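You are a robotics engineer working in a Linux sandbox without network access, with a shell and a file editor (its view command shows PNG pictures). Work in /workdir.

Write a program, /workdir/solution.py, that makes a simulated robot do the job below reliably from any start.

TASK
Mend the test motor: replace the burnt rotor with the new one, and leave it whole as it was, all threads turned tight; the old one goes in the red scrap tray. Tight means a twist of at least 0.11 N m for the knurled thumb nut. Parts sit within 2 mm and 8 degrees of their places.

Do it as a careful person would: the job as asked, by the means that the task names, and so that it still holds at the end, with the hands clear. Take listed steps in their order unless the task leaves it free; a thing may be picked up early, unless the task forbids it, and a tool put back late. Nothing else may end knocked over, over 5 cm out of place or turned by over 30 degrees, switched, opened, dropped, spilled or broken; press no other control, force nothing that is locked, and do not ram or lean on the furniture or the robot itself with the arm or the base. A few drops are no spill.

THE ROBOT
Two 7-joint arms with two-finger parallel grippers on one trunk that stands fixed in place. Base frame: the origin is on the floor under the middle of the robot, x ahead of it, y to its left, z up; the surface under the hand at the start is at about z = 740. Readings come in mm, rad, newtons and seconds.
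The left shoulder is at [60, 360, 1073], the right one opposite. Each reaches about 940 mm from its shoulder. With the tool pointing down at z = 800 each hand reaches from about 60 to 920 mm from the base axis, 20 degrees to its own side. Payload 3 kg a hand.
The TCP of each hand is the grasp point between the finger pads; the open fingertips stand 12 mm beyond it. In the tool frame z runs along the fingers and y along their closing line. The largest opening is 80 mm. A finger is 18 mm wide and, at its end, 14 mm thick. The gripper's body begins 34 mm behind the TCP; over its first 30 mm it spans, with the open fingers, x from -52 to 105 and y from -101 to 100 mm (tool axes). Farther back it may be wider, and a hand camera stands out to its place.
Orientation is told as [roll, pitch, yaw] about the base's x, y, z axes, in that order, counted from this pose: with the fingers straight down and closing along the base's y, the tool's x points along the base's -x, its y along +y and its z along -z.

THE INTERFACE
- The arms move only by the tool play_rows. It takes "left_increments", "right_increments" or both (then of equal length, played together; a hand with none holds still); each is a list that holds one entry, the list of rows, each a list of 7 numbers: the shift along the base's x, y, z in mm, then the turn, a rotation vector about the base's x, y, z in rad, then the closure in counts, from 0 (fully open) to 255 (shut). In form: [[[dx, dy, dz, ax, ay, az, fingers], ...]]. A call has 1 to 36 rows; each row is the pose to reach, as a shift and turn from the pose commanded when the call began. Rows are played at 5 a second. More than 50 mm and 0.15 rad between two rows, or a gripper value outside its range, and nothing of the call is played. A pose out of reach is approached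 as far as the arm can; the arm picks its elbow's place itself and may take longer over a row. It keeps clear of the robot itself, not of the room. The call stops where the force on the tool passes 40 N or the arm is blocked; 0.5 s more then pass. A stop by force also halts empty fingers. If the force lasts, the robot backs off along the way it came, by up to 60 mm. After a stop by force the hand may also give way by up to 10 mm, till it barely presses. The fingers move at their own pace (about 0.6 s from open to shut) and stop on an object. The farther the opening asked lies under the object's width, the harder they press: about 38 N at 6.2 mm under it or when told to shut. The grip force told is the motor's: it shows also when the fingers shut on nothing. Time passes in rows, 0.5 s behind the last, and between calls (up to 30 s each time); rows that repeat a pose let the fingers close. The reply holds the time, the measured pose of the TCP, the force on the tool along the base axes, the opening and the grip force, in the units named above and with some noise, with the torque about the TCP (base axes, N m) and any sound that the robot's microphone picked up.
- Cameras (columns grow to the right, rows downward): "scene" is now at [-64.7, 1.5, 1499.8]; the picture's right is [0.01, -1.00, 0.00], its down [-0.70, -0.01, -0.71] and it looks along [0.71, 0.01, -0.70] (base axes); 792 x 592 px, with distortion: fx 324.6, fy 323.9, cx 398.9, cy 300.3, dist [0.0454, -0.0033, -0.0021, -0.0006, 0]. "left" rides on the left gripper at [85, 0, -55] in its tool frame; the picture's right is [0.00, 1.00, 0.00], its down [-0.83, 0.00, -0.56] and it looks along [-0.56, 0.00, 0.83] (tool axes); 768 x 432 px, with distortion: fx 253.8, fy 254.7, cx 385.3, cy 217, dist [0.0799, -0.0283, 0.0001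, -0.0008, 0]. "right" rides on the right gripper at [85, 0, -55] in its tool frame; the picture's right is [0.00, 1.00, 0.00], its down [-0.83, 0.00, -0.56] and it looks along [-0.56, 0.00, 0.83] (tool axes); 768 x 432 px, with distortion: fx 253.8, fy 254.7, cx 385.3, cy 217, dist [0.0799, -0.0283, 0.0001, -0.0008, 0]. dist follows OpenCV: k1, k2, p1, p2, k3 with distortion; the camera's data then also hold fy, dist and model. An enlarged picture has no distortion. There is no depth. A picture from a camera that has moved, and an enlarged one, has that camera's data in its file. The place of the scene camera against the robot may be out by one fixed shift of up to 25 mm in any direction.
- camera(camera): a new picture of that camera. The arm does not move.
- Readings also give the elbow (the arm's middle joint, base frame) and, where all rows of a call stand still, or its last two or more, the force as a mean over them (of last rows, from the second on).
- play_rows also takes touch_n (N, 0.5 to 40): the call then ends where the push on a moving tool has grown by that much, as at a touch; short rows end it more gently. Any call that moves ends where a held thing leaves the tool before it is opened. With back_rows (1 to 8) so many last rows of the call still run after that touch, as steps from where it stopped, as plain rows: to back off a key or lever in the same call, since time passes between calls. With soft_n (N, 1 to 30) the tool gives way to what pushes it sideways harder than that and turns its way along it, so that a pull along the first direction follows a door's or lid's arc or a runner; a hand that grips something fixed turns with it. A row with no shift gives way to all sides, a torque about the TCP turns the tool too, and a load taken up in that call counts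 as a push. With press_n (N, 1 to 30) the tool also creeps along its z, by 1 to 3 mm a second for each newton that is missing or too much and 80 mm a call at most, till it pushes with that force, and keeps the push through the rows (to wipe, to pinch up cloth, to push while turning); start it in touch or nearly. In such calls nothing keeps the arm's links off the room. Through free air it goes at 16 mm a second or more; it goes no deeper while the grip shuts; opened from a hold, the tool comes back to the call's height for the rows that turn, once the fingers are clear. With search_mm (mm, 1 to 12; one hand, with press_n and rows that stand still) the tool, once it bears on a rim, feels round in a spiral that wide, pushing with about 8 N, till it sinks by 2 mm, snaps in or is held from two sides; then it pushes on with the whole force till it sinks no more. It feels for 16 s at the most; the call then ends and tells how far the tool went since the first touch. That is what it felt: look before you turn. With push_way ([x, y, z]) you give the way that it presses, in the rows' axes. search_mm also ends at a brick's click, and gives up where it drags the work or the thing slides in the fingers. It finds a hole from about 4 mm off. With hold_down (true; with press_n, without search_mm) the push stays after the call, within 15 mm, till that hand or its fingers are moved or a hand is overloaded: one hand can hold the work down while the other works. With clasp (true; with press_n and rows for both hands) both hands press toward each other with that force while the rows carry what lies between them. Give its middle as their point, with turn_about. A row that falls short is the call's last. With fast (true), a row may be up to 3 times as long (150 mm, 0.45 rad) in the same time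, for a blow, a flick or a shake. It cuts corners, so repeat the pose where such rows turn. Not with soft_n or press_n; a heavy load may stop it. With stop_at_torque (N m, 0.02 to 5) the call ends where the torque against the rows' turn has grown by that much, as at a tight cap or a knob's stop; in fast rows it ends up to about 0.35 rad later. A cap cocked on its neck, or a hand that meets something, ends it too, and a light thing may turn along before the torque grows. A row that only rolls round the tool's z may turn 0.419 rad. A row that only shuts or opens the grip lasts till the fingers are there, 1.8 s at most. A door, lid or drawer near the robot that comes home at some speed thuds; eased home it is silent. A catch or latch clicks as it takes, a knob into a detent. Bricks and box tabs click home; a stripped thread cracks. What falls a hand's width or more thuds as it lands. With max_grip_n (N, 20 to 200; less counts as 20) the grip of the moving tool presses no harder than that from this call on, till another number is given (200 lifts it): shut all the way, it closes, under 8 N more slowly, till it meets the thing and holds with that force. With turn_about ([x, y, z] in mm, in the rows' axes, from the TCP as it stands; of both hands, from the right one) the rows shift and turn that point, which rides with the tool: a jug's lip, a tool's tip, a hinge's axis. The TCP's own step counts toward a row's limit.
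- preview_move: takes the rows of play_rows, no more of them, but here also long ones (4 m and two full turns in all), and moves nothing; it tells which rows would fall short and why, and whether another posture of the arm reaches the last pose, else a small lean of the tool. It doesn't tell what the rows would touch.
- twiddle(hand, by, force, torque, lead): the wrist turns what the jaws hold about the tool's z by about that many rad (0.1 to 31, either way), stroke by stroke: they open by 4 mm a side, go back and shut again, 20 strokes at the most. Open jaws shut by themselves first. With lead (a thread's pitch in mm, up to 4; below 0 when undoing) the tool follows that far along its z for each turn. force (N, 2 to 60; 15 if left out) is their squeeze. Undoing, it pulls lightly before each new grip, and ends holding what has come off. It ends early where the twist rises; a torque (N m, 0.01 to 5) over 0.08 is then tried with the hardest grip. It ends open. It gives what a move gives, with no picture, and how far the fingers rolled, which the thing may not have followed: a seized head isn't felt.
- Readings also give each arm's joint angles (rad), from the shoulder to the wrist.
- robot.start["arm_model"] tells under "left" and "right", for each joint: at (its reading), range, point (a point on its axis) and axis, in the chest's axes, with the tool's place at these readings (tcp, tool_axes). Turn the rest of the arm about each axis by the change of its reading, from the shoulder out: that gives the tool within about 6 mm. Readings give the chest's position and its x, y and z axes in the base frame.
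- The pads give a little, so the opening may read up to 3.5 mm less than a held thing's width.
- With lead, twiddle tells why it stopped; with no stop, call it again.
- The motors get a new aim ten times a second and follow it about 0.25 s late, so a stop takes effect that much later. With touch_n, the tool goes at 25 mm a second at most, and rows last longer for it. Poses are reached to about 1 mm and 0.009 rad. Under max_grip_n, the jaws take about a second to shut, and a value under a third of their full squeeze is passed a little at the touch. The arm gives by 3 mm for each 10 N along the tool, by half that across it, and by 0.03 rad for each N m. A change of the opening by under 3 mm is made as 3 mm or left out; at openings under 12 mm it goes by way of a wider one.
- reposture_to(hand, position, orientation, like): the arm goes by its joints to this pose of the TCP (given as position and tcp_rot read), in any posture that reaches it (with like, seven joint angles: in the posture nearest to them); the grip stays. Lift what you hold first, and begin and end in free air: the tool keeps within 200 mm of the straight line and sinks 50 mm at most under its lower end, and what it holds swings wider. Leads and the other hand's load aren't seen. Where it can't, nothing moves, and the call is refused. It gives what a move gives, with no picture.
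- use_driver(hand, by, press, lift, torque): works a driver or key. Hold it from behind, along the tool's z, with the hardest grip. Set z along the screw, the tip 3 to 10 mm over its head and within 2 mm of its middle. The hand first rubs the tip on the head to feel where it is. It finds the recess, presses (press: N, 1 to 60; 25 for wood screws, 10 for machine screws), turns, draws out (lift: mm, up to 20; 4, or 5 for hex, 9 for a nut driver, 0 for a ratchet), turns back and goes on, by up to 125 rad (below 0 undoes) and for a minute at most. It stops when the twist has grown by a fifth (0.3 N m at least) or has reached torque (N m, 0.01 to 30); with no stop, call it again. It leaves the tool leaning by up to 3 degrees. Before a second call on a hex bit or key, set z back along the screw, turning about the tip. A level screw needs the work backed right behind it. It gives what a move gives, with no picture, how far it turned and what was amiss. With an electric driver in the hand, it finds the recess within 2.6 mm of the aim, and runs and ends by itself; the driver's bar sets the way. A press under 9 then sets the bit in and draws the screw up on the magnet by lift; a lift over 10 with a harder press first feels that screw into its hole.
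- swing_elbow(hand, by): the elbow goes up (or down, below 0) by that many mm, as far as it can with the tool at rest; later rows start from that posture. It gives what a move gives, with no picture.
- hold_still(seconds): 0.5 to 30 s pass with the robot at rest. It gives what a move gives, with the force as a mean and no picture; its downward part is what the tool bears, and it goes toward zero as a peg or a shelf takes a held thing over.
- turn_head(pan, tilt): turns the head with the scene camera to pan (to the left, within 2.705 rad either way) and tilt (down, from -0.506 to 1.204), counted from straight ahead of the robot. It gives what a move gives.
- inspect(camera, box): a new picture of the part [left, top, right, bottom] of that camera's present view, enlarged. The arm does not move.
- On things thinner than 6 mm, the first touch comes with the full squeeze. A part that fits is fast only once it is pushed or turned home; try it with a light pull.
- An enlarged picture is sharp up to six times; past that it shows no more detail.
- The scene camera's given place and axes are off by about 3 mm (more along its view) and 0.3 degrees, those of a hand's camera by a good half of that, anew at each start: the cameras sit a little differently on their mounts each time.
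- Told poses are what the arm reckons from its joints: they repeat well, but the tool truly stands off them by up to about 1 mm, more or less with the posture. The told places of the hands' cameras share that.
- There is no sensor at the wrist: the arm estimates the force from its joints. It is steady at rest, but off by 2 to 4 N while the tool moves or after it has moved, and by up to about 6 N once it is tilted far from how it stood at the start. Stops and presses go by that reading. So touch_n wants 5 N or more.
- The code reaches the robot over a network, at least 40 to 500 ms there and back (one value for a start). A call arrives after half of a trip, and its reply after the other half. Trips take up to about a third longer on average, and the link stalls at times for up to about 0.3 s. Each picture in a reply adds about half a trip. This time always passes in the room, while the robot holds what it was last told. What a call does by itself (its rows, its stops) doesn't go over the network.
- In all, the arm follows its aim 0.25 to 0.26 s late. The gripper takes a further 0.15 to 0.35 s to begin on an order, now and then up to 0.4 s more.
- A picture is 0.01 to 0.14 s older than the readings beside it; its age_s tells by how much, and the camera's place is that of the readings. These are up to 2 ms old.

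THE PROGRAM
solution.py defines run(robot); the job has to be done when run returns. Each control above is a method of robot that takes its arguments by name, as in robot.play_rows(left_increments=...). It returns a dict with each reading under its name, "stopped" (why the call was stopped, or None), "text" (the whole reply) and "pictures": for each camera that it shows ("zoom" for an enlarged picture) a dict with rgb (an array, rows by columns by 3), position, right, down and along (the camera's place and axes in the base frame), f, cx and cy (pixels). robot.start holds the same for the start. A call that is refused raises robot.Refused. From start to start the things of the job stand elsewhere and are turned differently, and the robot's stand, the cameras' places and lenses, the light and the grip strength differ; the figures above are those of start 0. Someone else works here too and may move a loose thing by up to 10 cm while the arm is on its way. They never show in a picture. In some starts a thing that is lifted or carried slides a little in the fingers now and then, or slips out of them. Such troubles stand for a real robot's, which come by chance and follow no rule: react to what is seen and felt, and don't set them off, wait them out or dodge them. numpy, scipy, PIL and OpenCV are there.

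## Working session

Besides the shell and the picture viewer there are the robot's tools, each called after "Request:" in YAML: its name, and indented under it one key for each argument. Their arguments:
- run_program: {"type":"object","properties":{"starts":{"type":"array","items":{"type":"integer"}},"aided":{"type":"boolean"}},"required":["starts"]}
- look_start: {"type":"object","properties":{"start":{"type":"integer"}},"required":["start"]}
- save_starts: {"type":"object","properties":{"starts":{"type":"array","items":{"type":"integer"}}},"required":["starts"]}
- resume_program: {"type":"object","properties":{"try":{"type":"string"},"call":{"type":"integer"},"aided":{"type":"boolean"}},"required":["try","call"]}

Start 0 reads:
t: 0.0
left_position: [560.9, 143.7, 1107.9]
left_tcp_rot: [0.0, 0.0, -0.002]
left_wrist_force: [0.0, 0.0, 0.0]
left_wrist_torque: [0.0, 0.0, 0.0]
left_gripper_width: 80.0
left_gripper_force: 0.1
left_joint angles: [0.323, -0.031, 0.084, 2.011, 0.002, 1.162, 0.403]
left_elbow: [126.1, 330.9, 1391.2]
right_position: [623.7, -304.3, 1038.9]
right_tcp_rot: [0.0, 0.0, -0.003]
right_wrist_force: [0.0, 0.0, 0.0]
right_wrist_torque: [0.0, 0.0, 0.0]
right_gripper_width: 80.0
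right_gripper_force: 0.1
right_joint angles: [0.087, 0.087, 0.01, 2.047, 0.0, 1.009, 0.101]
right_elbow: [169.0, -349.9, 1381.1]
chest position: [0.1, 0.2, 1073.2]
chest axes: [[1.0, -0.0002, 0.0], [0.0002, 1.0, 0.0], [0.0, 0.0, 1.0]]
head pan, tilt: [0.016, 0.782]
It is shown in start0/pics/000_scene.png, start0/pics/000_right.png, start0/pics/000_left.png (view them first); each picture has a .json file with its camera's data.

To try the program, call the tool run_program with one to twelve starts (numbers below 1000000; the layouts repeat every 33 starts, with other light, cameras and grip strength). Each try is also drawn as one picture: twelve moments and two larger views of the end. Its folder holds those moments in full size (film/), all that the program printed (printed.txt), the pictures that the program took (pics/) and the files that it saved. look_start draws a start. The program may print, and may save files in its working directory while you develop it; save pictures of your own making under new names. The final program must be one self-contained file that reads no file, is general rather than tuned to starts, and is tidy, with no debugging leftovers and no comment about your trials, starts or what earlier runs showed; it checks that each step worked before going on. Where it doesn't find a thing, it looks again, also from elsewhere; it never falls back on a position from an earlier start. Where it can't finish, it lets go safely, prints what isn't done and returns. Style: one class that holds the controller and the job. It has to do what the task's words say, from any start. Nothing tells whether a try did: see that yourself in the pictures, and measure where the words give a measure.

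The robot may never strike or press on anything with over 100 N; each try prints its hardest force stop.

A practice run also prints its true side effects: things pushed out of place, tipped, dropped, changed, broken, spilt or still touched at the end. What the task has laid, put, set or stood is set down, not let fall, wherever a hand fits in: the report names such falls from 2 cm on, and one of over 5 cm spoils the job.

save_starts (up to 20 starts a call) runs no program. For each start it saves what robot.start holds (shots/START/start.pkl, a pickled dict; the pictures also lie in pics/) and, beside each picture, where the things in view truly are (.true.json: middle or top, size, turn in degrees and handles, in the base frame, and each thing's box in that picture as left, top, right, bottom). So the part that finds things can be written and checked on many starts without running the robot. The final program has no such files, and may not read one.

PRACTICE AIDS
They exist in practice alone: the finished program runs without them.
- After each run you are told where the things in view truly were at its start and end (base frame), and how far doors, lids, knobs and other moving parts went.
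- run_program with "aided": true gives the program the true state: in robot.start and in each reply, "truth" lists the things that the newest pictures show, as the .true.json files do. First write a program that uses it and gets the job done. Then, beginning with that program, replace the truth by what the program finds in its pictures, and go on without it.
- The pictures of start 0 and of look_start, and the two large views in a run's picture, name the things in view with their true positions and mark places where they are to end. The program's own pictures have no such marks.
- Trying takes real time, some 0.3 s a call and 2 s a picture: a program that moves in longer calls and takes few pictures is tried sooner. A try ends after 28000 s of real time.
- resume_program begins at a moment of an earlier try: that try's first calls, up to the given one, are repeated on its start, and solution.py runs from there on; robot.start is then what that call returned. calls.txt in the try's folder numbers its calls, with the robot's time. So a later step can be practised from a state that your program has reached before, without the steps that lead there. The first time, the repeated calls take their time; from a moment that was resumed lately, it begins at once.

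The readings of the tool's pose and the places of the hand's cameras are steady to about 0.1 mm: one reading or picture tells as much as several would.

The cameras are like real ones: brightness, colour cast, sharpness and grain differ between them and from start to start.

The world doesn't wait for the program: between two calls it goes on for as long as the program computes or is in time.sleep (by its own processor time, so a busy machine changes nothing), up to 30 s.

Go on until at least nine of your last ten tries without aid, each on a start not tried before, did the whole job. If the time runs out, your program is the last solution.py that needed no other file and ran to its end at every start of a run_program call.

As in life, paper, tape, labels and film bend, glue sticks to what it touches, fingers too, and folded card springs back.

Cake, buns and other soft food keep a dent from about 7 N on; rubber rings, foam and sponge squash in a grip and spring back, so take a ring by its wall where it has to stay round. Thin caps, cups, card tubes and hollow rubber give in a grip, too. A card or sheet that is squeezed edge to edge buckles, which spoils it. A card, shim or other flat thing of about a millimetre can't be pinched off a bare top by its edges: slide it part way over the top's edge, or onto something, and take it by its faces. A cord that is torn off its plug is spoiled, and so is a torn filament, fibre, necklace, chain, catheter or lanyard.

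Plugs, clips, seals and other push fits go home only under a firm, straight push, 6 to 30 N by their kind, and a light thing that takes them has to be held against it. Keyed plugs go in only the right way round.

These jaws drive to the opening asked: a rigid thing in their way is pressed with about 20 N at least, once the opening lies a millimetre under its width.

```bash
cd /workdir; ls -laR . | head -50; cat start0/pics/*.json; nproc; free -g; python3 -c "import cv2, scipy, numpy; print(cv2.__version__, scipy.__version__, numpy.__version__)"; pip list 2>/dev/null
```

```text
.:
total 16
drwxr-xr-x  4 agent agent 4096 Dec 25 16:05 .
drwxr-xr-x 22 root  root  4096 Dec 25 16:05 ..
drwxr-xr-x  2 agent agent 4096 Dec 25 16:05 pics
drwxr-xr-x  3 agent agent 4096 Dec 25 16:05 start0

./pics:
total 8
drwxr-xr-x 2 agent agent 4096 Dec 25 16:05 .
drwxr-xr-x 4 agent agent 4096 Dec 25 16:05 ..

./start0:
total 12
drwxr-xr-x 3 agent agent 4096 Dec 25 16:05 .
drwxr-xr-x 4 agent agent 4096 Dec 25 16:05 ..
drwxr-xr-x 2 agent agent 4096 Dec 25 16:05 pics

./start0/pics:
total 1524
drwxr-xr-x 2 agent agent   4096 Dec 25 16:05 .
drwxr-xr-x 3 agent agent   4096 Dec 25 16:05 ..
-rw-r--r-- 1 agent agent    273 Jan  1  1970 000_left.json
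-rw-r--r-- 1 agent agent 398324 Jan  1  1970 000_left.png
-rw-r--r-- 1 agent agent    273 Jan  1  1970 000_right.json
-rw-r--r-- 1 agent agent 468521 Jan  1  1970 000_right.png
-rw-r--r-- 1 agent agent    272 Jan  1  1970 000_scene.json
-rw-r--r-- 1 agent agent 663694 Jan  1  1970 000_scene.png
{"position": [476.4, 144.2, 1163.8], "right": [0.0011, 1.0, 0.0005], "down": [0.8266, -0.0013, 0.5627], "along": [0.5627, -0.0003, -0.8266], "f": 253.8, "cx": 385.3, "cy": 217.0, "fy": 254.7, "dist": [0.0799, -0.0283, 0.0001, -0.0008, 0], "model": "radial", "age_s": 0.048}{"position": [538.3, -303.9, 1094.1], "right": [0.002, 1.0, 0.0008], "down": [0.8266, -0.0021, 0.5629], "along": [0.5629, -0.0005, -0.8266], "f": 253.8, "cx": 385.3, "cy": 217.0, "fy": 254.7, "dist": [0.0799, -0.0283, 0.0001, -0.0008, 0], "model": "radial", "age_s": 0.042}{"position": [-64.7, 1.5, 1499.8], "right": [0.0149, -0.9999, 0.0], "down": [-0.7042, -0.0105, -0.71], "along": [0.7099, 0.0105, -0.7042], "f": 324.6, "cx": 398.9, "cy": 300.3, "fy": 323.9, "dist": [0.0454, -0.0033, -0.0021, -0.0006, 0], "model": "radial", "age_s": 0.052}2
               total        used        free      shared  buff/cache   available
Mem:               3           0           3           0           0           3
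Swap:              0           0           0
4.12.0 1.16.1 2.3.5
```

View /workdir/start0/pics/000_scene.png

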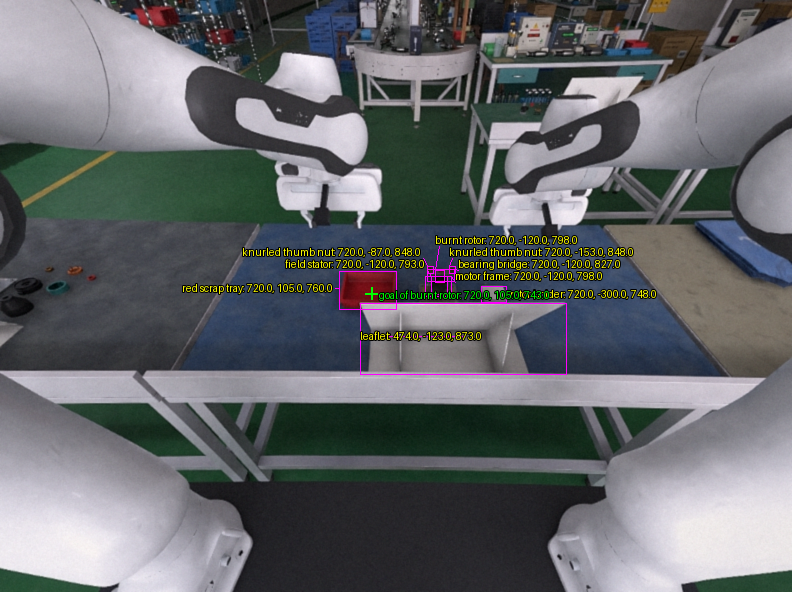

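View /workdir/start0/pics/000_right.png

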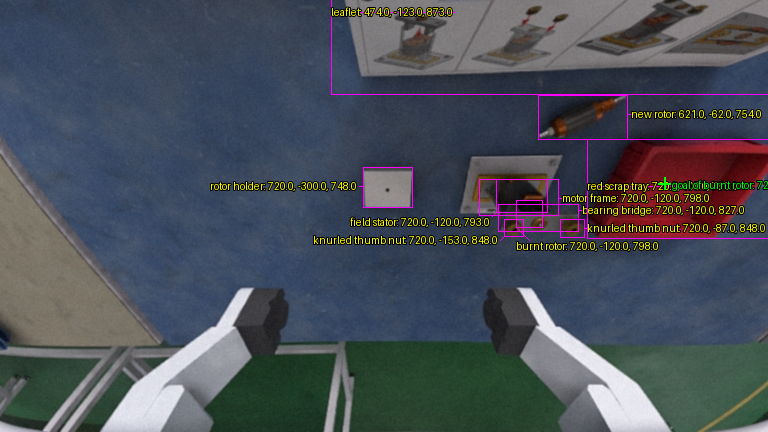

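View /workdir/start0/pics/000_left.png

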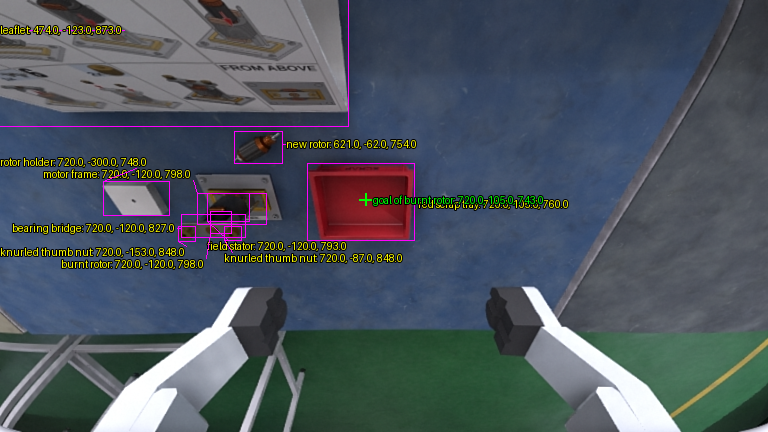

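Request:
save_starts:
  starts: [0,1,2,3,4,5,6,7,8,9,10,11,12,13,14,15,16,17,18,19]

```text
shots/0: start.pkl, pics/000_scene.true.json, pics/000_right.true.json, pics/000_left.true.json
shots/1: start.pkl, pics/000_scene.true.json, pics/000_right.true.json, pics/000_left.true.json
shots/2: start.pkl, pics/000_scene.true.json, pics/000_right.true.json, pics/000_left.true.json
shots/3: start.pkl, pics/000_scene.true.json, pics/000_right.true.json, pics/000_left.true.json
shots/4: start.pkl, pics/000_scene.true.json, pics/000_right.true.json, pics/000_left.true.json
shots/5: start.pkl, pics/000_scene.true.json, pics/000_right.true.json, pics/000_left.true.json
shots/6: start.pkl, pics/000_scene.true.json, pics/000_right.true.json, pics/000_left.true.json
shots/7: start.pkl, pics/000_scene.true.json, pics/000_right.true.json, pics/000_left.true.json
shots/8: start.pkl, pics/000_scene.true.json, pics/000_right.true.json, pics/000_left.true.json
shots/9: start.pkl, pics/000_scene.true.json, pics/000_right.true.json, pics/000_left.true.json
shots/10: start.pkl, pics/000_scene.true.json, pics/000_right.true.json, pics/000_left.true.json
shots/11: start.pkl, pics/000_scene.true.json, pics/000_right.true.json, pics/000_left.true.json
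shots/12: start.pkl, pics/000_scene.true.json, pics/000_right.true.json, pics/000_left.true.json
shots/13: start.pkl, pics/000_scene.true.json, pics/000_right.true.json, pics/000_left.true.json
shots/14: start.pkl, pics/000_scene.true.json, pics/000_right.true.json, pics/000_left.true.json
shots/15: start.pkl, pics/000_scene.true.json, pics/000_right.true.json, pics/000_left.true.json
shots/16: start.pkl, pics/000_scene.true.json, pics/000_right.true.json, pics/000_left.true.json
shots/17: start.pkl, pics/000_scene.true.json, pics/000_right.true.json, pics/000_left.true.json
shots/18: start.pkl, pics/000_scene.true.json, pics/000_right.true.json, pics/000_left.true.json
shots/19: start.pkl, pics/000_scene.true.json, pics/000_right.true.json, pics/000_left.true.json
```

Request:
look_start:
  start: 1

```text
t: 0.0
left_position: [541.2, 220.8, 1034.0]
left_tcp_rot: [0.0, 0.0, -0.001]
left_wrist_force: [0.0, 0.0, 0.0]
left_wrist_torque: [0.0, 0.0, 0.0]
left_gripper_width: 80.0
left_gripper_force: 0.0
left_joint angles: [0.178, -0.096, 0.103, 2.283, 0.012, 0.955, 0.272]
left_elbow: [108.9, 343.1, 1395.0]
right_position: [475.9, -201.3, 1047.1]
right_tcp_rot: [0.0, -0.002, -0.002]
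right_wrist_force: [0.0, 0.0, 0.0]
right_wrist_torque: [0.0, 0.0, 0.0]
right_gripper_width: 80.0
right_gripper_force: 0.1
right_joint angles: [0.206, -0.283, 0.152, 2.442, 0.051, 0.979, 0.325]
right_elbow: [48.1, -349.9, 1399.1]
chest position: [0.1, -0.1, 1073.0]
chest axes: [[1.0, -0.0002, 0.0], [0.0002, 1.0, 0.0], [0.0, 0.0, 1.0]]
head pan, tilt: [0.049, 0.745]
pictures: runs/002_start1/pics/000_scene.png, runs/002_start1/pics/000_right.png, runs/002_start1/pics/000_left.png
```

Request:
save_starts:
  starts: [20,21,22,23,24,25,26,27,28,29,30,31,32,33,34]

```text
shots/20: start.pkl, pics/000_scene.true.json, pics/000_right.true.json, pics/000_left.true.json
shots/21: start.pkl, pics/000_scene.true.json, pics/000_right.true.json, pics/000_left.true.json
shots/22: start.pkl, pics/000_scene.true.json, pics/000_right.true.json, pics/000_left.true.json
shots/23: start.pkl, pics/000_scene.true.json, pics/000_right.true.json, pics/000_left.true.json
shots/24: start.pkl, pics/000_scene.true.json, pics/000_right.true.json, pics/000_left.true.json
shots/25: start.pkl, pics/000_scene.true.json, pics/000_right.true.json, pics/000_left.true.json
shots/26: start.pkl, pics/000_scene.true.json, pics/000_right.true.json, pics/000_left.true.json
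shots/27: start.pkl, pics/000_scene.true.json, pics/000_right.true.json, pics/000_left.true.json
shots/28: start.pkl, pics/000_scene.true.json, pics/000_right.true.json, pics/000_left.true.json
shots/29: start.pkl, pics/000_scene.true.json, pics/000_right.true.json, pics/000_left.true.json
shots/30: start.pkl, pics/000_scene.true.json, pics/000_right.true.json, pics/000_left.true.json
shots/31: start.pkl, pics/000_scene.true.json, pics/000_right.true.json, pics/000_left.true.json
shots/32: start.pkl, pics/000_scene.true.json, pics/000_right.true.json, pics/000_left.true.json
shots/33: start.pkl, pics/000_scene.true.json, pics/000_right.true.json, pics/000_left.true.json
shots/34: start.pkl, pics/000_scene.true.json, pics/000_right.true.json, pics/000_left.true.json
```

```bash
cd /workdir; ls shots/0 shots/0/pics; cat shots/0/pics/000_right.true.json; echo; python3 -c "
import pickle
d=pickle.load(open('shots/0/start.pkl','rb'))
for k,v in d.items():
    if k=='pictures':
        for c,p in v.items(): print(c,{a:(b if a!='rgb' else b.shape) for a,b in p.items()})
    else: print(k,':',v)
"
```

```text
shots/0:
pics
start.pkl

shots/0/pics:
000_left.json
000_left.png
000_left.true.json
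000_right.json
000_right.png
000_right.true.json
000_scene.json
000_scene.png
000_scene.true.json
{"time_s": 0.0, "things": [{"name": "motor frame", "centre": [720.0, -120.0, 798.0], "size": [82.0, 28.0, 99.0], "yaw": 90.0, "tilt": 0, "foot_top_z": [748.0, 847.0], "box": [479, 179, 558, 215]}, {"name": "field stator", "centre": [720.0, -120.0, 793.0], "size": [50.0, 50.0, 52.0], "yaw": 90.0, "tilt": 0, "foot_top_z": [767.0, 819.0], "box": [496, 179, 547, 212]}, {"name": "new rotor", "centre": [621.0, -62.0, 754.0], "size": [29.0, 29.0, 96.0], "yaw": 28.0, "tilt": 90, "foot_top_z": [734.0, 774.0], "box": [538, 95, 627, 139]}, {"name": "bearing bridge", "centre": [720.0, -120.0, 827.0], "size": [82.0, 24.0, 35.0], "yaw": 90.0, "tilt": 0, "foot_top_z": [810.0, 845.0], "box": [498, 204, 578, 231]}, {"name": "knurled thumb nut", "centre": [720.0, -153.0, 848.0], "size": [18.0, 18.0, 13.0], "yaw": 90.0, "tilt": 0, "foot_top_z": [842.0, 855.0], "box": [504, 219, 523, 236]}, {"name": "knurled thumb nut", "centre": [720.0, -87.0, 848.0], "size": [18.0, 18.0, 13.0], "yaw": 90.0, "tilt": 0, "foot_top_z": [842.0, 855.0], "box": [560, 219, 584, 237]}, {"name": "burnt rotor", "centre": [720.0, -120.0, 798.0], "size": [29.0, 29.0, 96.0], "yaw": 90.0, "tilt": 0, "foot_top_z": [750.0, 847.0], "box": [516, 200, 542, 227]}, {"name": "red scrap tray", "top": [720.0, 105.0, 743.0], "size": [150.0, 120.0], "yaw": 90.0}, {"name": "rotor holder", "centre": [720.0, -300.0, 748.0], "size": [70.0, 60.0, 16.0], "yaw": 90.0, "tilt": 0, "foot_top_z": [740.0, 756.0], "box": [363, 167, 412, 207]}, {"name": "leaflet", "centre": [474.0, -123.0, 873.0], "size": [420.0, 193.0, 265.0], "yaw": 91.0, "tilt": 0, "foot_top_z": [740.0, 1005.0], "box": [331, -67, 809, 94]}, {"name": "red scrap tray", "centre": [720.0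, 105.0, 760.0], "size": [160.0, 130.0, 40.0], "yaw": 90.0, "tilt": 0, "foot_top_z": [740.0, 780.0], "box": [587, 139, 785, 238]}]}
stopped : None
text : t: 0.0
left_position: [560.9, 143.7, 1107.9]
left_tcp_rot: [0.0, 0.0, -0.002]
left_wrist_force: [0.0, 0.0, 0.0]
left_wrist_torque: [0.0, 0.0, 0.0]
left_gripper_width: 80.0
left_gripper_force: 0.1
left_joint angles: [0.323, -0.031, 0.084, 2.011, 0.002, 1.162, 0.403]
left_elbow: [126.1, 330.9, 1391.2]
right_position: [623.7, -304.3, 1038.9]
right_tcp_rot: [0.0, 0.0, -0.003]
right_wrist_force: [0.0, 0.0, 0.0]
right_wrist_torque: [0.0, 0.0, 0.0]
right_gripper_width: 80.0
right_gripper_force: 0.1
right_joint angles: [0.087, 0.087, 0.01, 2.047, 0.0, 1.009, 0.101]
right_elbow: [169.0, -349.9, 1381.1]
chest position: [0.1, 0.2, 1073.2]
chest axes: [[1.0, -0.0002, 0.0], [0.0002, 1.0, 0.0], [0.0, 0.0, 1.0]]
head pan, tilt: [0.016, 0.782]
t : 0.0
left_position : [560.9, 143.7, 1107.9]
left_tcp_rot : [0.0, 0.0, -0.002]
left_wrist_force : [0.0, 0.0, 0.0]
left_wrist_torque : [0.0, 0.0, 0.0]
left_gripper_width : 80.0
left_gripper_force : 0.1
left_joint angles : [0.323, -0.031, 0.084, 2.011, 0.002, 1.162, 0.403]
left_elbow : [126.1, 330.9, 1391.2]
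right_position : [623.7, -304.3, 1038.9]
right_tcp_rot : [0.0, 0.0, -0.003]
right_wrist_force : [0.0, 0.0, 0.0]
right_wrist_torque : [0.0, 0.0, 0.0]
right_gripper_width : 80.0
right_gripper_force : 0.1
right_joint angles : [0.087, 0.087, 0.01, 2.047, 0.0, 1.009, 0.101]
right_elbow : [169.0, -349.9, 1381.1]
chest position : [0.1, 0.2, 1073.2]
chest axes : [[1.0, -0.0002, 0.0], [0.0002, 1.0, 0.0], [0.0, 0.0, 1.0]]
head pan, tilt : [0.016, 0.782]
scene {'position': array([ -64.7,    1.5, 1499.8]), 'right': array([ 0.0149, -0.9999,  0.    ]), 'down': array([-0.7042, -0.0105, -0.71  ]), 'along': array([ 0.7099,  0.0105, -0.7042]), 'f': 324.6, 'cx': 398.9, 'cy': 300.3, 'fy': 323.9, 'dist': array([ 0.0454, -0.0033, -0.0021, -0.0006,  0.    ]), 'model': 'radial', 'age_s': 0.052, 'rgb': (592, 792, 3)}
right {'position': array([ 538.3, -303.9, 1094.1]), 'right': array([2.e-03, 1.e+00, 8.e-04]), 'down': array([ 0.8266, -0.0021,  0.5629]), 'along': array([ 5.629e-01, -5.000e-04, -8.266e-01]), 'f': 253.8, 'cx': 385.3, 'cy': 217.0, 'fy': 254.7, 'dist': array([ 0.0799, -0.0283,  0.0001, -0.0008,  0.    ]), 'model': 'radial', 'age_s': 0.042, 'rgb': (432, 768, 3)}
left {'position': array([ 476.4,  144.2, 1163.8]), 'right': array([1.1e-03, 1.0e+00, 5.0e-04]), 'down': array([ 0.8266, -0.0013,  0.5627]), 'along': array([ 5.627e-01, -3.000e-04, -8.266e-01]), 'f': 253.8, 'cx': 385.3, 'cy': 217.0, 'fy': 254.7, 'dist': array([ 0.0799, -0.0283,  0.0001, -0.0008,  0.    ]), 'model': 'radial', 'age_s': 0.048, 'rgb': (432, 768, 3)}
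arm_model : {'left': {'at': [0.32289, -0.03194, 0.08378, 2.01062, 0.00244, 1.16309, 0.40369], 'range': [[-2.86234, 2.86234], [-1.72788, 1.72788], [-2.86234, 2.86234], [0.10472, 3.03687], [-2.86234, 2.86234], [-0.57596, 3.12414], [-3.64774, 2.07694]], 'point': [[60.0, 360.0, 0.0], [60.0, 360.0, 0.0], [50.4, 363.2, 315.8], [126.2, 330.6, 318.5], [480.1, 178.4, 241.8], [480.1, 178.4, 241.8], [560.9, 143.7, 134.8]], 'axis': [[0.0, 0.0, -1.0], [0.3173, 0.9483, 0.0], [0.0302, -0.0101, -0.9995], [0.3955, 0.9185, 0.0027], [-0.8435, 0.3621, 0.3967], [0.3947, 0.9188, 0.0005], [0.0, -0.0005, 1.0]], 'slides': [False, False, False, False, False, False, False], 'tcp': [560.9, 143.8, 34.8], 'tool_axes': [[-1.0, 0.0019, 0.0], [0.0019, 1.0, 0.0005], [0.0, 0.0005, -1.0]]}, 'right': {'at': [0.08779, 0.08639, 0.01082, 2.04657, -0.00035, 1.00828, 0.1014], 'range': [[-2.86234, 2.86234], [-1.72788, 1.72788], [-2.86234, 2.86234], [0.10472, 3.03687], [-2.86234, 2.86234], [-0.57596, 3.12414], [-3.64774, 2.07694]], 'point': [[60.0, -360.0, 0.0], [60.0, -360.0, 0.0], [87.2, -357.6, 314.8], [169.0, -349.5, 307.7], [536.0, -313.1, 172.9], [536.0, -313.1, 172.9], [623.7, -304.4, 65.9]], 'axis': [[0.0, 0.0, 1.0], [-0.0876, 0.9962, 0.0], [0.086, 0.0076, 0.9963], [-0.0984, 0.9952, 0.0009], [0.842, 0.0837, -0.533], [-0.0986, 0.9951, 0.0006], [0.0004, 0.0007, -1.0]], 'slides': [False, False, False, False, False, False, False], 'tcp': [623.7, -304.3, -34.1], 'tool_axes': [[-1.0, 0.0027, -0.0004], [0.0027, 1.0, 0.0007], [0.0004, 0.0007, -1.0]]}}
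```

View /workdir/runs/002_start1/pics/000_scene.png

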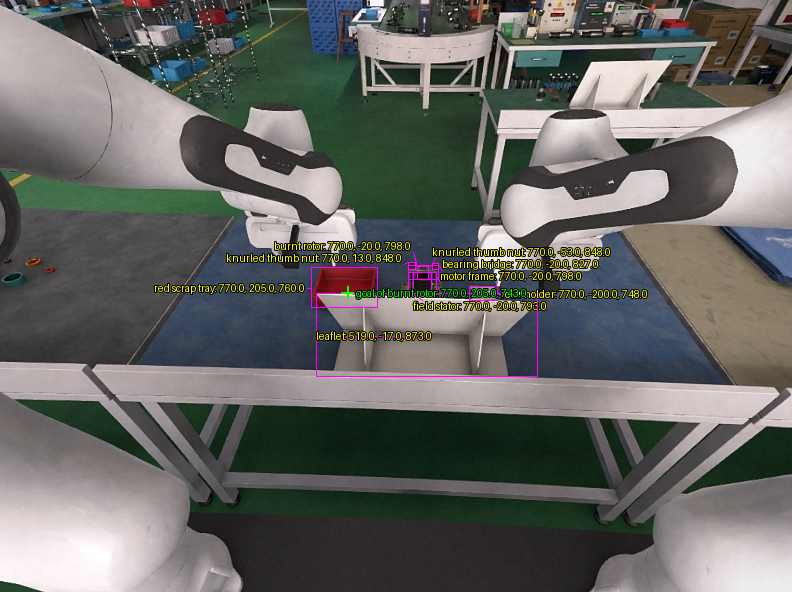

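```bash
cd /workdir; cat > tab.py <<'E'
import json,pickle,glob
for s in range(35):
    T={}
    for c in ('scene','left','right'):
        for t in json.load(open(f'shots/{s}/pics/000_{c}.true.json'))['things']:
            k=(t['name'],tuple(t.get('centre',t.get('top'))))
            T[k]=t
    d=pickle.load(open(f'shots/{s}/start.pkl','rb'))
    print(s,'L',d['left_position'],'R',d['right_position'],d['chest position'])
    for k,t in sorted(T.items()):
        if 'top' in t: continue
        print('    ',k[0],k[1],t['size'],t['yaw'],t.get('tilt'))
E
python3 tab.py | head -150
```

```text
0 L [560.9, 143.7, 1107.9] R [623.7, -304.3, 1038.9] [0.1, 0.2, 1073.2]
     bearing bridge (720.0, -120.0, 827.0) [82.0, 24.0, 35.0] 90.0 0
     burnt rotor (720.0, -120.0, 798.0) [29.0, 29.0, 96.0] 90.0 0
     field stator (720.0, -120.0, 793.0) [50.0, 50.0, 52.0] 90.0 0
     knurled thumb nut (720.0, -153.0, 848.0) [18.0, 18.0, 13.0] 90.0 0
     knurled thumb nut (720.0, -87.0, 848.0) [18.0, 18.0, 13.0] 90.0 0
     leaflet (474.0, -123.0, 873.0) [420.0, 193.0, 265.0] 91.0 0
     motor frame (720.0, -120.0, 798.0) [82.0, 28.0, 99.0] 90.0 0
     new rotor (621.0, -62.0, 754.0) [29.0, 29.0, 96.0] 28.0 90
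     red scrap tray (720.0, 105.0, 760.0) [160.0, 130.0, 40.0] 90.0 0
     rotor holder (720.0, -300.0, 748.0) [70.0, 60.0, 16.0] 90.0 0
1 L [541.2, 220.8, 1034.0] R [475.9, -201.3, 1047.1] [0.1, -0.1, 1073.0]
     bearing bridge (770.0, -20.0, 827.0) [82.0, 24.0, 35.0] 90.0 0
     burnt rotor (770.0, -20.0, 798.0) [29.0, 29.0, 96.0] 90.0 0
     field stator (770.0, -20.0, 793.0) [50.0, 50.0, 52.0] 90.0 0
     knurled thumb nut (770.0, -53.0, 848.0) [18.0, 18.0, 13.0] 90.0 0
     knurled thumb nut (770.0, 13.0, 848.0) [18.0, 18.0, 13.0] 90.0 0
     leaflet (519.0, -17.0, 873.0) [420.0, 193.0, 265.0] 89.0 0
     motor frame (770.0, -20.0, 798.0) [82.0, 28.0, 99.0] 90.0 0
     new rotor (684.0, -229.0, 754.0) [29.0, 29.0, 96.0] -38.0 90
     red scrap tray (770.0, 205.0, 760.0) [160.0, 130.0, 40.0] 90.0 0
     rotor holder (770.0, -200.0, 748.0) [70.0, 60.0, 16.0] 90.0 0
2 L [568.4, 182.5, 1104.6] R [534.2, -252.3, 1104.7] [0.1, 0.1, 1072.7]
     bearing bridge (720.0, -20.0, 827.0) [82.0, 24.0, 35.0] 90.0 0
     burnt rotor (720.0, -20.0, 798.0) [29.0, 29.0, 96.0] 90.0 0
     field stator (720.0, -20.0, 793.0) [50.0, 50.0, 52.0] 90.0 0
     knurled thumb nut (720.0, -53.0, 848.0) [18.0, 18.0, 13.0] 90.0 0
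     knurled thumb nut (720.0, 13.0, 848.0) [18.0, 18.0, 13.0] 90.0 0
     leaflet (478.0, -57.0, 873.0) [420.0, 193.0, 265.0] 91.0 0
     motor frame (720.0, -20.0, 798.0) [82.0, 28.0, 99.0] 90.0 0
     new rotor (752.0, -127.0, 755.0) [29.0, 29.0, 96.0] -79.0 95
     red scrap tray (720.0, 205.0, 760.0) [160.0, 130.0, 40.0] 90.0 0
3 L [588.7, 294.4, 1021.1] R [636.9, -173.6, 1047.0] [0.1, -0.1, 1072.9]
     bearing bridge (720.0, 30.0, 827.0) [82.0, 24.0, 35.0] 90.0 0
     burnt rotor (720.0, 30.0, 798.0) [29.0, 29.0, 96.0] 90.0 0
     field stator (720.0, 30.0, 793.0) [50.0, 50.0, 52.0] 90.0 0
     knurled thumb nut (720.0, -3.0, 848.0) [18.0, 18.0, 13.0] 90.0 0
     knurled thumb nut (720.0, 63.0, 848.0) [18.0, 18.0, 13.0] 90.0 0
     leaflet (479.0, 51.0, 873.0) [420.0, 193.0, 265.0] 90.0 0
     motor frame (720.0, 30.0, 798.0) [82.0, 28.0, 99.0] 90.0 0
     new rotor (649.0, -158.0, 754.0) [29.0, 29.0, 96.0] 171.0 90
     red scrap tray (720.0, 255.0, 760.0) [160.0, 130.0, 40.0] 90.0 0
     rotor holder (720.0, -150.0, 748.0) [70.0, 60.0, 16.0] 90.0 0
4 L [626.0, 295.3, 1087.2] R [507.9, -260.6, 1072.3] [0.0, 0.0, 1073.1]
     bearing bridge (720.0, -20.0, 827.0) [82.0, 24.0, 35.0] 90.0 0
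     burnt rotor (720.0, -20.0, 798.0) [29.0, 29.0, 96.0] 90.0 0
     field stator (720.0, -20.0, 793.0) [50.0, 50.0, 52.0] 90.0 0
     knurled thumb nut (720.0, -53.0, 848.0) [18.0, 18.0, 13.0] 90.0 0
     knurled thumb nut (720.0, 13.0, 848.0) [18.0, 18.0, 13.0] 90.0 0
     leaflet (476.0, -20.0, 873.0) [420.0, 193.0, 265.0] 90.0 0
     motor frame (720.0, -20.0, 798.0) [82.0, 28.0, 99.0] 90.0 0
     new rotor (640.0, -121.0, 754.0) [29.0, 29.0, 96.0] -108.0 90
     red scrap tray (720.0, 205.0, 760.0) [160.0, 130.0, 40.0] 90.0 0
     rotor holder (720.0, -200.0, 748.0) [70.0, 60.0, 16.0] 90.0 0
5 L [550.6, 300.3, 1014.4] R [644.6, -221.1, 1114.7] [-0.1, 0.2, 1072.9]
     bearing bridge (720.0, 80.0, 827.0) [82.0, 24.0, 35.0] 90.0 0
     burnt rotor (720.0, 80.0, 798.0) [29.0, 29.0, 96.0] 90.0 0
     field stator (720.0, 80.0, 793.0) [50.0, 50.0, 52.0] 90.0 0
     knurled thumb nut (720.0, 47.0, 848.0) [18.0, 18.0, 13.0] 90.0 0
     knurled thumb nut (720.0, 113.0, 848.0) [18.0, 18.0, 13.0] 90.0 0
     leaflet (476.0, 80.0, 873.0) [420.0, 193.0, 265.0] 90.0 0
     motor frame (720.0, 80.0, 798.0) [82.0, 28.0, 99.0] 90.0 0
     new rotor (627.0, 58.0, 754.0) [29.0, 29.0, 96.0] 124.0 90
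     red scrap tray (720.0, 305.0, 760.0) [160.0, 130.0, 40.0] 90.0 0
     rotor holder (720.0, -100.0, 748.0) [70.0, 60.0, 16.0] 90.0 0
6 L [570.3, 315.7, 1011.4] R [492.2, -163.6, 1023.6] [0.1, -0.1, 1072.8]
     bearing bridge (770.0, 30.0, 827.0) [82.0, 24.0, 35.0] 90.0 0
     burnt rotor (770.0, 30.0, 798.0) [29.0, 29.0, 96.0] 90.0 0
     field stator (770.0, 30.0, 793.0) [50.0, 50.0, 52.0] 90.0 0
     knurled thumb nut (770.0, -3.0, 848.0) [18.0, 18.0, 13.0] 90.0 0
     knurled thumb nut (770.0, 63.0, 848.0) [18.0, 18.0, 13.0] 90.0 0
     leaflet (526.0, 30.0, 873.0) [420.0, 193.0, 265.0] 90.0 0
     motor frame (770.0, 30.0, 798.0) [82.0, 28.0, 99.0] 90.0 0
     new rotor (689.0, -64.0, 754.0) [29.0, 29.0, 96.0] 75.0 90
     red scrap tray (770.0, 255.0, 760.0) [160.0, 130.0, 40.0] 90.0 0
     rotor holder (770.0, -150.0, 748.0) [70.0, 60.0, 16.0] 90.0 0
7 L [545.5, 324.5, 1089.3] R [586.0, -187.0, 1119.0] [0.2, -0.0, 1072.9]
     bearing bridge (720.0, 80.0, 827.0) [82.0, 24.0, 35.0] 90.0 0
     burnt rotor (720.0, 80.0, 798.0) [29.0, 29.0, 96.0] 90.0 0
     field stator (720.0, 80.0, 793.0) [50.0, 50.0, 52.0] 90.0 0
     knurled thumb nut (720.0, 47.0, 848.0) [18.0, 18.0, 13.0] 90.0 0
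     knurled thumb nut (720.0, 113.0, 848.0) [18.0, 18.0, 13.0] 90.0 0
     leaflet (517.0, 63.0, 873.0) [420.0, 193.0, 265.0] 89.0 0
     motor frame (720.0, 80.0, 798.0) [82.0, 28.0, 99.0] 90.0 0
     new rotor (689.0, -211.0, 754.0) [29.0, 29.0, 96.0] 136.0 90
     red scrap tray (720.0, 305.0, 760.0) [160.0, 130.0, 40.0] 90.0 0
     rotor holder (720.0, -100.0, 748.0) [70.0, 60.0, 16.0] 90.0 0
8 L [570.0, 328.7, 1038.0] R [629.5, -256.8, 1012.8] [-0.1, 0.0, 1072.9]
     bearing bridge (720.0, 30.0, 827.0) [82.0, 24.0, 35.0] 90.0 0
     burnt rotor (720.0, 30.0, 798.0) [29.0, 29.0, 96.0] 90.0 0
     field stator (720.0, 30.0, 793.0) [50.0, 50.0, 52.0] 90.0 0
     knurled thumb nut (720.0, -3.0, 848.0) [18.0, 18.0, 13.0] 90.0 0
     knurled thumb nut (720.0, 63.0, 848.0) [18.0, 18.0, 13.0] 90.0 0
     leaflet (470.0, 23.0, 873.0) [420.0, 193.0, 265.0] 89.0 0
     motor frame (720.0, 30.0, 798.0) [82.0, 28.0, 99.0] 90.0 0
     new rotor (638.0, -23.0, 754.0) [29.0, 29.0, 96.0] -50.0 90
     red scrap tray (720.0, 255.0, 760.0) [160.0, 130.0, 40.0] 90.0 0
     rotor holder (720.0, -150.0, 748.0) [70.0, 60.0, 16.0] 90.0 0
9 L [599.4, 177.0, 1062.7] R [499.3, -258.0, 1040.4] [0.1, -0.1, 1072.9]
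     bearing bridge (720.0, -70.0, 827.0) [82.0, 24.0, 35.0] 90.0 0
     burnt rotor (720.0, -70.0, 798.0) [29.0, 29.0, 96.0] 90.0 0
     field stator (720.0, -70.0, 793.0) [50.0, 50.0, 52.0] 90.0 0
     knurled thumb nut (720.0, -103.0, 848.0) [18.0, 18.0, 13.0] 90.0 0
     knurled thumb nut (720.0, -37.0, 848.0) [18.0, 18.0, 13.0] 90.0 0
     leaflet (505.0, 28.0, 873.0) [420.0, 193.0, 265.0] 86.0 0
     motor frame (720.0, -70.0, 798.0) [82.0, 28.0, 99.0] 90.0 0
     new rotor (756.0, 47.0, 754.0) [29.0, 29.0, 96.0] 57.0 90
     red scrap tray (720.0, 155.0, 760.0) [160.0, 130.0, 40.0] 90.0 0
     rotor holder (720.0, -250.0, 748.0) [70.0, 60.0, 16.0] 90.0 0
10 L [576.6, 331.2, 1076.0] R [517.5, -243.0, 1061.4] [-0.1, 0.1, 1073.0]
     bearing bridge (770.0, 30.0, 827.0) [82.0, 24.0, 35.0] 90.0 0
     burnt rotor (770.0, 30.0, 798.0) [29.0, 29.0, 96.0] 90.0 0
     field stator (770.0, 30.0, 793.0) [50.0, 50.0, 52.0] 90.0 0
     knurled thumb nut (770.0, -3.0, 848.0) [18.0, 18.0, 13.0] 90.0 0
     knurled thumb nut (770.0, 63.0, 848.0) [18.0, 18.0, 13.0] 90.0 0
     leaflet (525.0, 38.0, 873.0) [420.0, 193.0, 265.0] 92.0 0
     motor frame (770.0, 30.0, 798.0) [82.0, 28.0, 99.0] 90.0 0
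     new rotor (886.0, -131.0, 754.0) [29.0, 29.0, 96.0] 108.0 90
     red scrap tray (749.0, 158.0, 760.0) [160.0, 130.0, 40.0] 1.0 0
     rotor holder (770.0, -150.0, 748.0) [70.0, 60.0, 16.0] 90.0 0
11 L [515.1, 233.4, 1066.5] R [437.5, -275.3, 1098.4] [0.0, -0.1, 1073.0]
     bearing bridge (720.0, -70.0, 827.0) [82.0, 24.0, 35.0] 90.0 0
     burnt rotor (720.0, -70.0, 798.0) [29.0, 29.0, 96.0] 90.0 0
     field stator (720.0, -70.0, 793.0) [50.0, 50.0, 52.0] 90.0 0
     knurled thumb nut (720.0, -103.0, 848.0) [18.0, 18.0, 13.0] 90.0 0
     knurled thumb nut (720.0, -37.0, 848.0) [18.0, 18.0, 13.0] 90.0 0
     leaflet (472.0, -100.0, 873.0) [420.0, 193.0, 265.0] 88.0 0
     motor frame (720.0, -70.0, 798.0) [82.0, 28.0, 99.0] 90.0 0
     new rotor (885.0, -163.0, 754.0) [29.0, 29.0, 96.0] 166.0 90
     red scrap tray (720.0, 155.0, 760.0) [160.0, 130.0, 40.0] 90.0 0
12 L [560.2, 140.0, 1072.4] R [511.9, -261.8, 1031.2] [-0.1, 0.1, 1073.2]
     bearing bridge (720.0, -70.0, 827.0) [82.0, 24.0, 35.0] 90.0 0
     burnt rotor (720.0, -70.0, 798.0) [29.0, 29.0, 96.0] 90.0 0
     field stator (720.0, -70.0, 793.0) [50.0, 50.0, 52.0] 90.0 0
     knurled thumb nut (720.0, -103.0, 848.0) [18.0, 18.0, 13.0] 90.0 0
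     knurled thumb nut (720.0, -37.0, 848.0) [18.0, 18.0, 13.0] 90.0 0
     leaflet (519.0, -166.0, 873.0) [420.0, 193.0, 265.0] 85.0 0
     motor frame (720.0, -70.0, 798.0) [82.0, 28.0, 99.0] 90.0 0
     new rotor (869.0, -163.0, 754.0) [29.0, 29.0, 96.0] -8.0 90
     red scrap tray (720.0, 155.0, 760.0) [160.0, 130.0, 40.0] 90.0 0
     rotor holder (720.0, -250.0, 748.0) [70.0, 60.0, 16.0] 90.0 0
13 L [609.6, 170.1, 1098.9] R [636.1, -249.6, 1086.1] [-0.0, 0.1, 1073.1]
     bearing bridge (720.0, -70.0, 827.0) [82.0, 24.0, 35.0] 90.0 0
     burnt rotor (720.0, -70.0, 798.0) [29.0, 29.0, 96.0] 90.0 0
     field stator (720.0, -70.0, 793.0) [50.0, 50.0, 52.0] 90.0 0
     knurled thumb nut (720.0, -103.0, 848.0) [18.0, 18.0, 13.0] 90.0 0
     knurled thumb nut (720.0, -37.0, 848.0) [18.0, 18.0, 13.0] 90.0 0
     leaflet (509.0, 23.0, 873.0) [420.0, 193.0, 265.0] 82.0 0
     motor frame (720.0, -70.0, 798.0) [82.0, 28.0, 99.0] 90.0 0
     new rotor (810.0, -9.0, 754.0) [29.0, 29.0, 96.0] -44.0 90Traceback (most recent call last):
  File "/workdir/tab.py", line 12, in <module>
    print('    ',k[0],k[1],t['size'],t['yaw'],t.get('tilt'))
    ~~~~~^^^^^^^^^^^^^^^^^^^^^^^^^^^^^^^^^^^^^^^^^^^^^^^^^^^
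BrokenPipeError: [Errno 32] Broken pipe
```

```bash
cd /workdir; cat > tab.py <<'E'
import json,pickle,glob,sys
for s in range(35):
    T={}
    for c in ('scene','left','right'):
        for t in json.load(open(f'shots/{s}/pics/000_{c}.true.json'))['things']:
            if 'top' in t: continue
            T[t['name']]=t
    def f(n):
        t=T.get(n)
        if not t: return '-'
        return '(%d,%d,%d y%d t%d)'%(*t['centre'],t['yaw'],t['tilt'])
    print(s,'M',f('motor frame'),'N',f('new rotor'),'H',f('rotor holder'),'T',f('red scrap tray'),'L',f('leaflet'), set(T)-{'motor frame','new rotor','rotor holder','red scrap tray','leaflet','bearing bridge','burnt rotor','field stator','knurled thumb nut'} or '')
E
python3 tab.py
```

```text
0 M (720,-120,798 y90 t0) N (621,-62,754 y28 t90) H (720,-300,748 y90 t0) T (720,105,760 y90 t0) L (474,-123,873 y91 t0) 
1 M (770,-20,798 y90 t0) N (684,-229,754 y-38 t90) H (770,-200,748 y90 t0) T (770,205,760 y90 t0) L (519,-17,873 y89 t0) 
2 M (720,-20,798 y90 t0) N (752,-127,755 y-79 t95) H - T (720,205,760 y90 t0) L (478,-57,873 y91 t0) 
3 M (720,30,798 y90 t0) N (649,-158,754 y171 t90) H (720,-150,748 y90 t0) T (720,255,760 y90 t0) L (479,51,873 y90 t0) 
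4 M (720,-20,798 y90 t0) N (640,-121,754 y-108 t90) H (720,-200,748 y90 t0) T (720,205,760 y90 t0) L (476,-20,873 y90 t0) 
5 M (720,80,798 y90 t0) N (627,58,754 y124 t90) H (720,-100,748 y90 t0) T (720,305,760 y90 t0) L (476,80,873 y90 t0) 
6 M (770,30,798 y90 t0) N (689,-64,754 y75 t90) H (770,-150,748 y90 t0) T (770,255,760 y90 t0) L (526,30,873 y90 t0) 
7 M (720,80,798 y90 t0) N (689,-211,754 y136 t90) H (720,-100,748 y90 t0) T (720,305,760 y90 t0) L (517,63,873 y89 t0) 
8 M (720,30,798 y90 t0) N (638,-23,754 y-50 t90) H (720,-150,748 y90 t0) T (720,255,760 y90 t0) L (470,23,873 y89 t0) 
9 M (720,-70,798 y90 t0) N (756,47,754 y57 t90) H (720,-250,748 y90 t0) T (720,155,760 y90 t0) L (505,28,873 y86 t0) 
10 M (770,30,798 y90 t0) N (886,-131,754 y108 t90) H (770,-150,748 y90 t0) T (749,158,760 y1 t0) L (525,38,873 y92 t0) 
11 M (720,-70,798 y90 t0) N (885,-163,754 y166 t90) H - T (720,155,760 y90 t0) L (472,-100,873 y88 t0) 
12 M (720,-70,798 y90 t0) N (869,-163,754 y-8 t90) H (720,-250,748 y90 t0) T (720,155,760 y90 t0) L (519,-166,873 y85 t0) 
13 M (720,-70,798 y90 t0) N (810,-9,754 y-44 t90) H (720,-250,748 y90 t0) T (720,155,760 y90 t0) L (509,23,873 y82 t0) 
14 M (720,30,798 y90 t0) N (786,83,757 y-96 t82) H (720,-150,748 y90 t0) T (720,255,760 y90 t0) L (487,13,873 y93 t0) 
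15 M (770,30,798 y90 t0) N (707,85,754 y175 t90) H (770,-150,748 y90 t0) T (770,255,760 y90 t0) L (553,42,873 y93 t0) 
16 M (770,-20,798 y90 t0) N (690,46,754 y118 t90) H (770,-200,748 y90 t0) T (770,205,760 y90 t0) L (526,-20,873 y90 t0) 
17 M (720,-120,798 y90 t0) N (817,-57,754 y51 t90) H (720,-300,748 y90 t0) T (720,105,760 y90 t0) L (495,-199,873 y83 t0) 
18 M (770,30,798 y90 t0) N (675,-178,754 y146 t90) H (770,-150,748 y90 t0) T (770,255,760 y90 t0) L (549,128,873 y82 t0) 
19 M (720,30,798 y90 t0) N (825,11,754 y-53 t90) H (720,-150,748 y90 t0) T (720,255,760 y90 t0) L (540,-67,873 y94 t0) 
20 M (770,-70,798 y90 t0) N (764,50,754 y-75 t90) H (770,-250,748 y90 t0) T (770,155,760 y90 t0) L (553,5,873 y98 t0) 
21 M (720,-120,798 y90 t0) N (635,-120,754 y27 t90) H (720,-300,748 y90 t0) T (720,105,760 y90 t0) L (484,-116,873 y90 t0) 
22 M (720,80,798 y90 t0) N (651,16,754 y173 t90) H (720,-100,748 y90 t0) T (720,305,760 y90 t0) L (510,38,873 y89 t0) 
23 M (720,-20,798 y90 t0) N (643,-132,754 y-77 t90) H (720,-200,748 y90 t0) T (720,205,760 y90 t0) L (482,-30,873 y90 t0) 
24 M (720,80,798 y90 t0) N (618,-128,754 y-104 t90) H (720,-100,748 y90 t0) T (720,305,760 y90 t0) L (496,169,873 y85 t0) 
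25 M (720,-20,798 y90 t0) N (912,-160,754 y-52 t90) H (720,-200,748 y90 t0) T (720,205,760 y90 t0) L (513,-143,873 y88 t0) 
26 M (770,-70,798 y90 t0) N (833,-232,754 y-131 t90) H (770,-250,748 y90 t0) T (770,155,760 y90 t0) L (533,-113,873 y92 t0) 
27 M (720,-70,798 y90 t0) N (831,-136,754 y-71 t90) H (720,-250,748 y90 t0) T (720,155,760 y90 t0) L (494,-131,873 y90 t0) 
28 M (720,-70,798 y90 t0) N (643,-295,754 y-7 t90) H (720,-250,748 y90 t0) T (720,155,760 y90 t0) L (476,-201,873 y88 t0) 
29 M (770,-120,798 y90 t0) N (700,-262,755 y-90 t95) H - T (770,105,760 y90 t0) L (519,-114,873 y90 t0) 
30 M (720,-20,798 y90 t0) N (695,-130,754 y67 t90) H (720,-200,748 y90 t0) T (720,205,760 y90 t0) L (491,-14,873 y90 t0) 
31 M (720,30,798 y90 t0) N (646,31,754 y-126 t89) H (720,-150,748 y90 t0) T (720,255,760 y90 t0) L (477,31,873 y91 t0) 
32 M (770,-20,798 y90 t0) N (789,98,754 y-62 t90) H (770,-200,748 y90 t0) T (770,205,760 y90 t0) L (560,-134,873 y85 t0) 
33 M (720,-120,798 y90 t0) N (621,-62,754 y28 t90) H (720,-300,748 y90 t0) T (720,105,760 y90 t0) L (474,-123,873 y91 t0) 
34 M (770,-20,798 y90 t0) N (684,-229,754 y-38 t90) H (770,-200,748 y90 t0) T (770,205,760 y90 t0) L (519,-17,873 y89 t0) 
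```

```bash
cd /workdir; cat > mont.py <<'E'
import sys,pickle,numpy as np,cv2
out=sys.argv[1]; ss=[int(a) for a in sys.argv[2:]]
rows=[]
for s in ss:
    d=pickle.load(open(f'shots/{s}/start.pkl','rb'))
    r=np.hstack([d['pictures']['right']['rgb'],d['pictures']['left']['rgb']]).copy()
    cv2.putText(r,str(s),(5,30),0,1,(255,255,0),2)
    rows.append(r)
cv2.imwrite(out,np.vstack(rows)[:,:,::-1])
E
python3 mont.py pics/m1.png 2 11 29; python3 mont.py pics/m2.png 10 14 19
```

```text
(no output)
```

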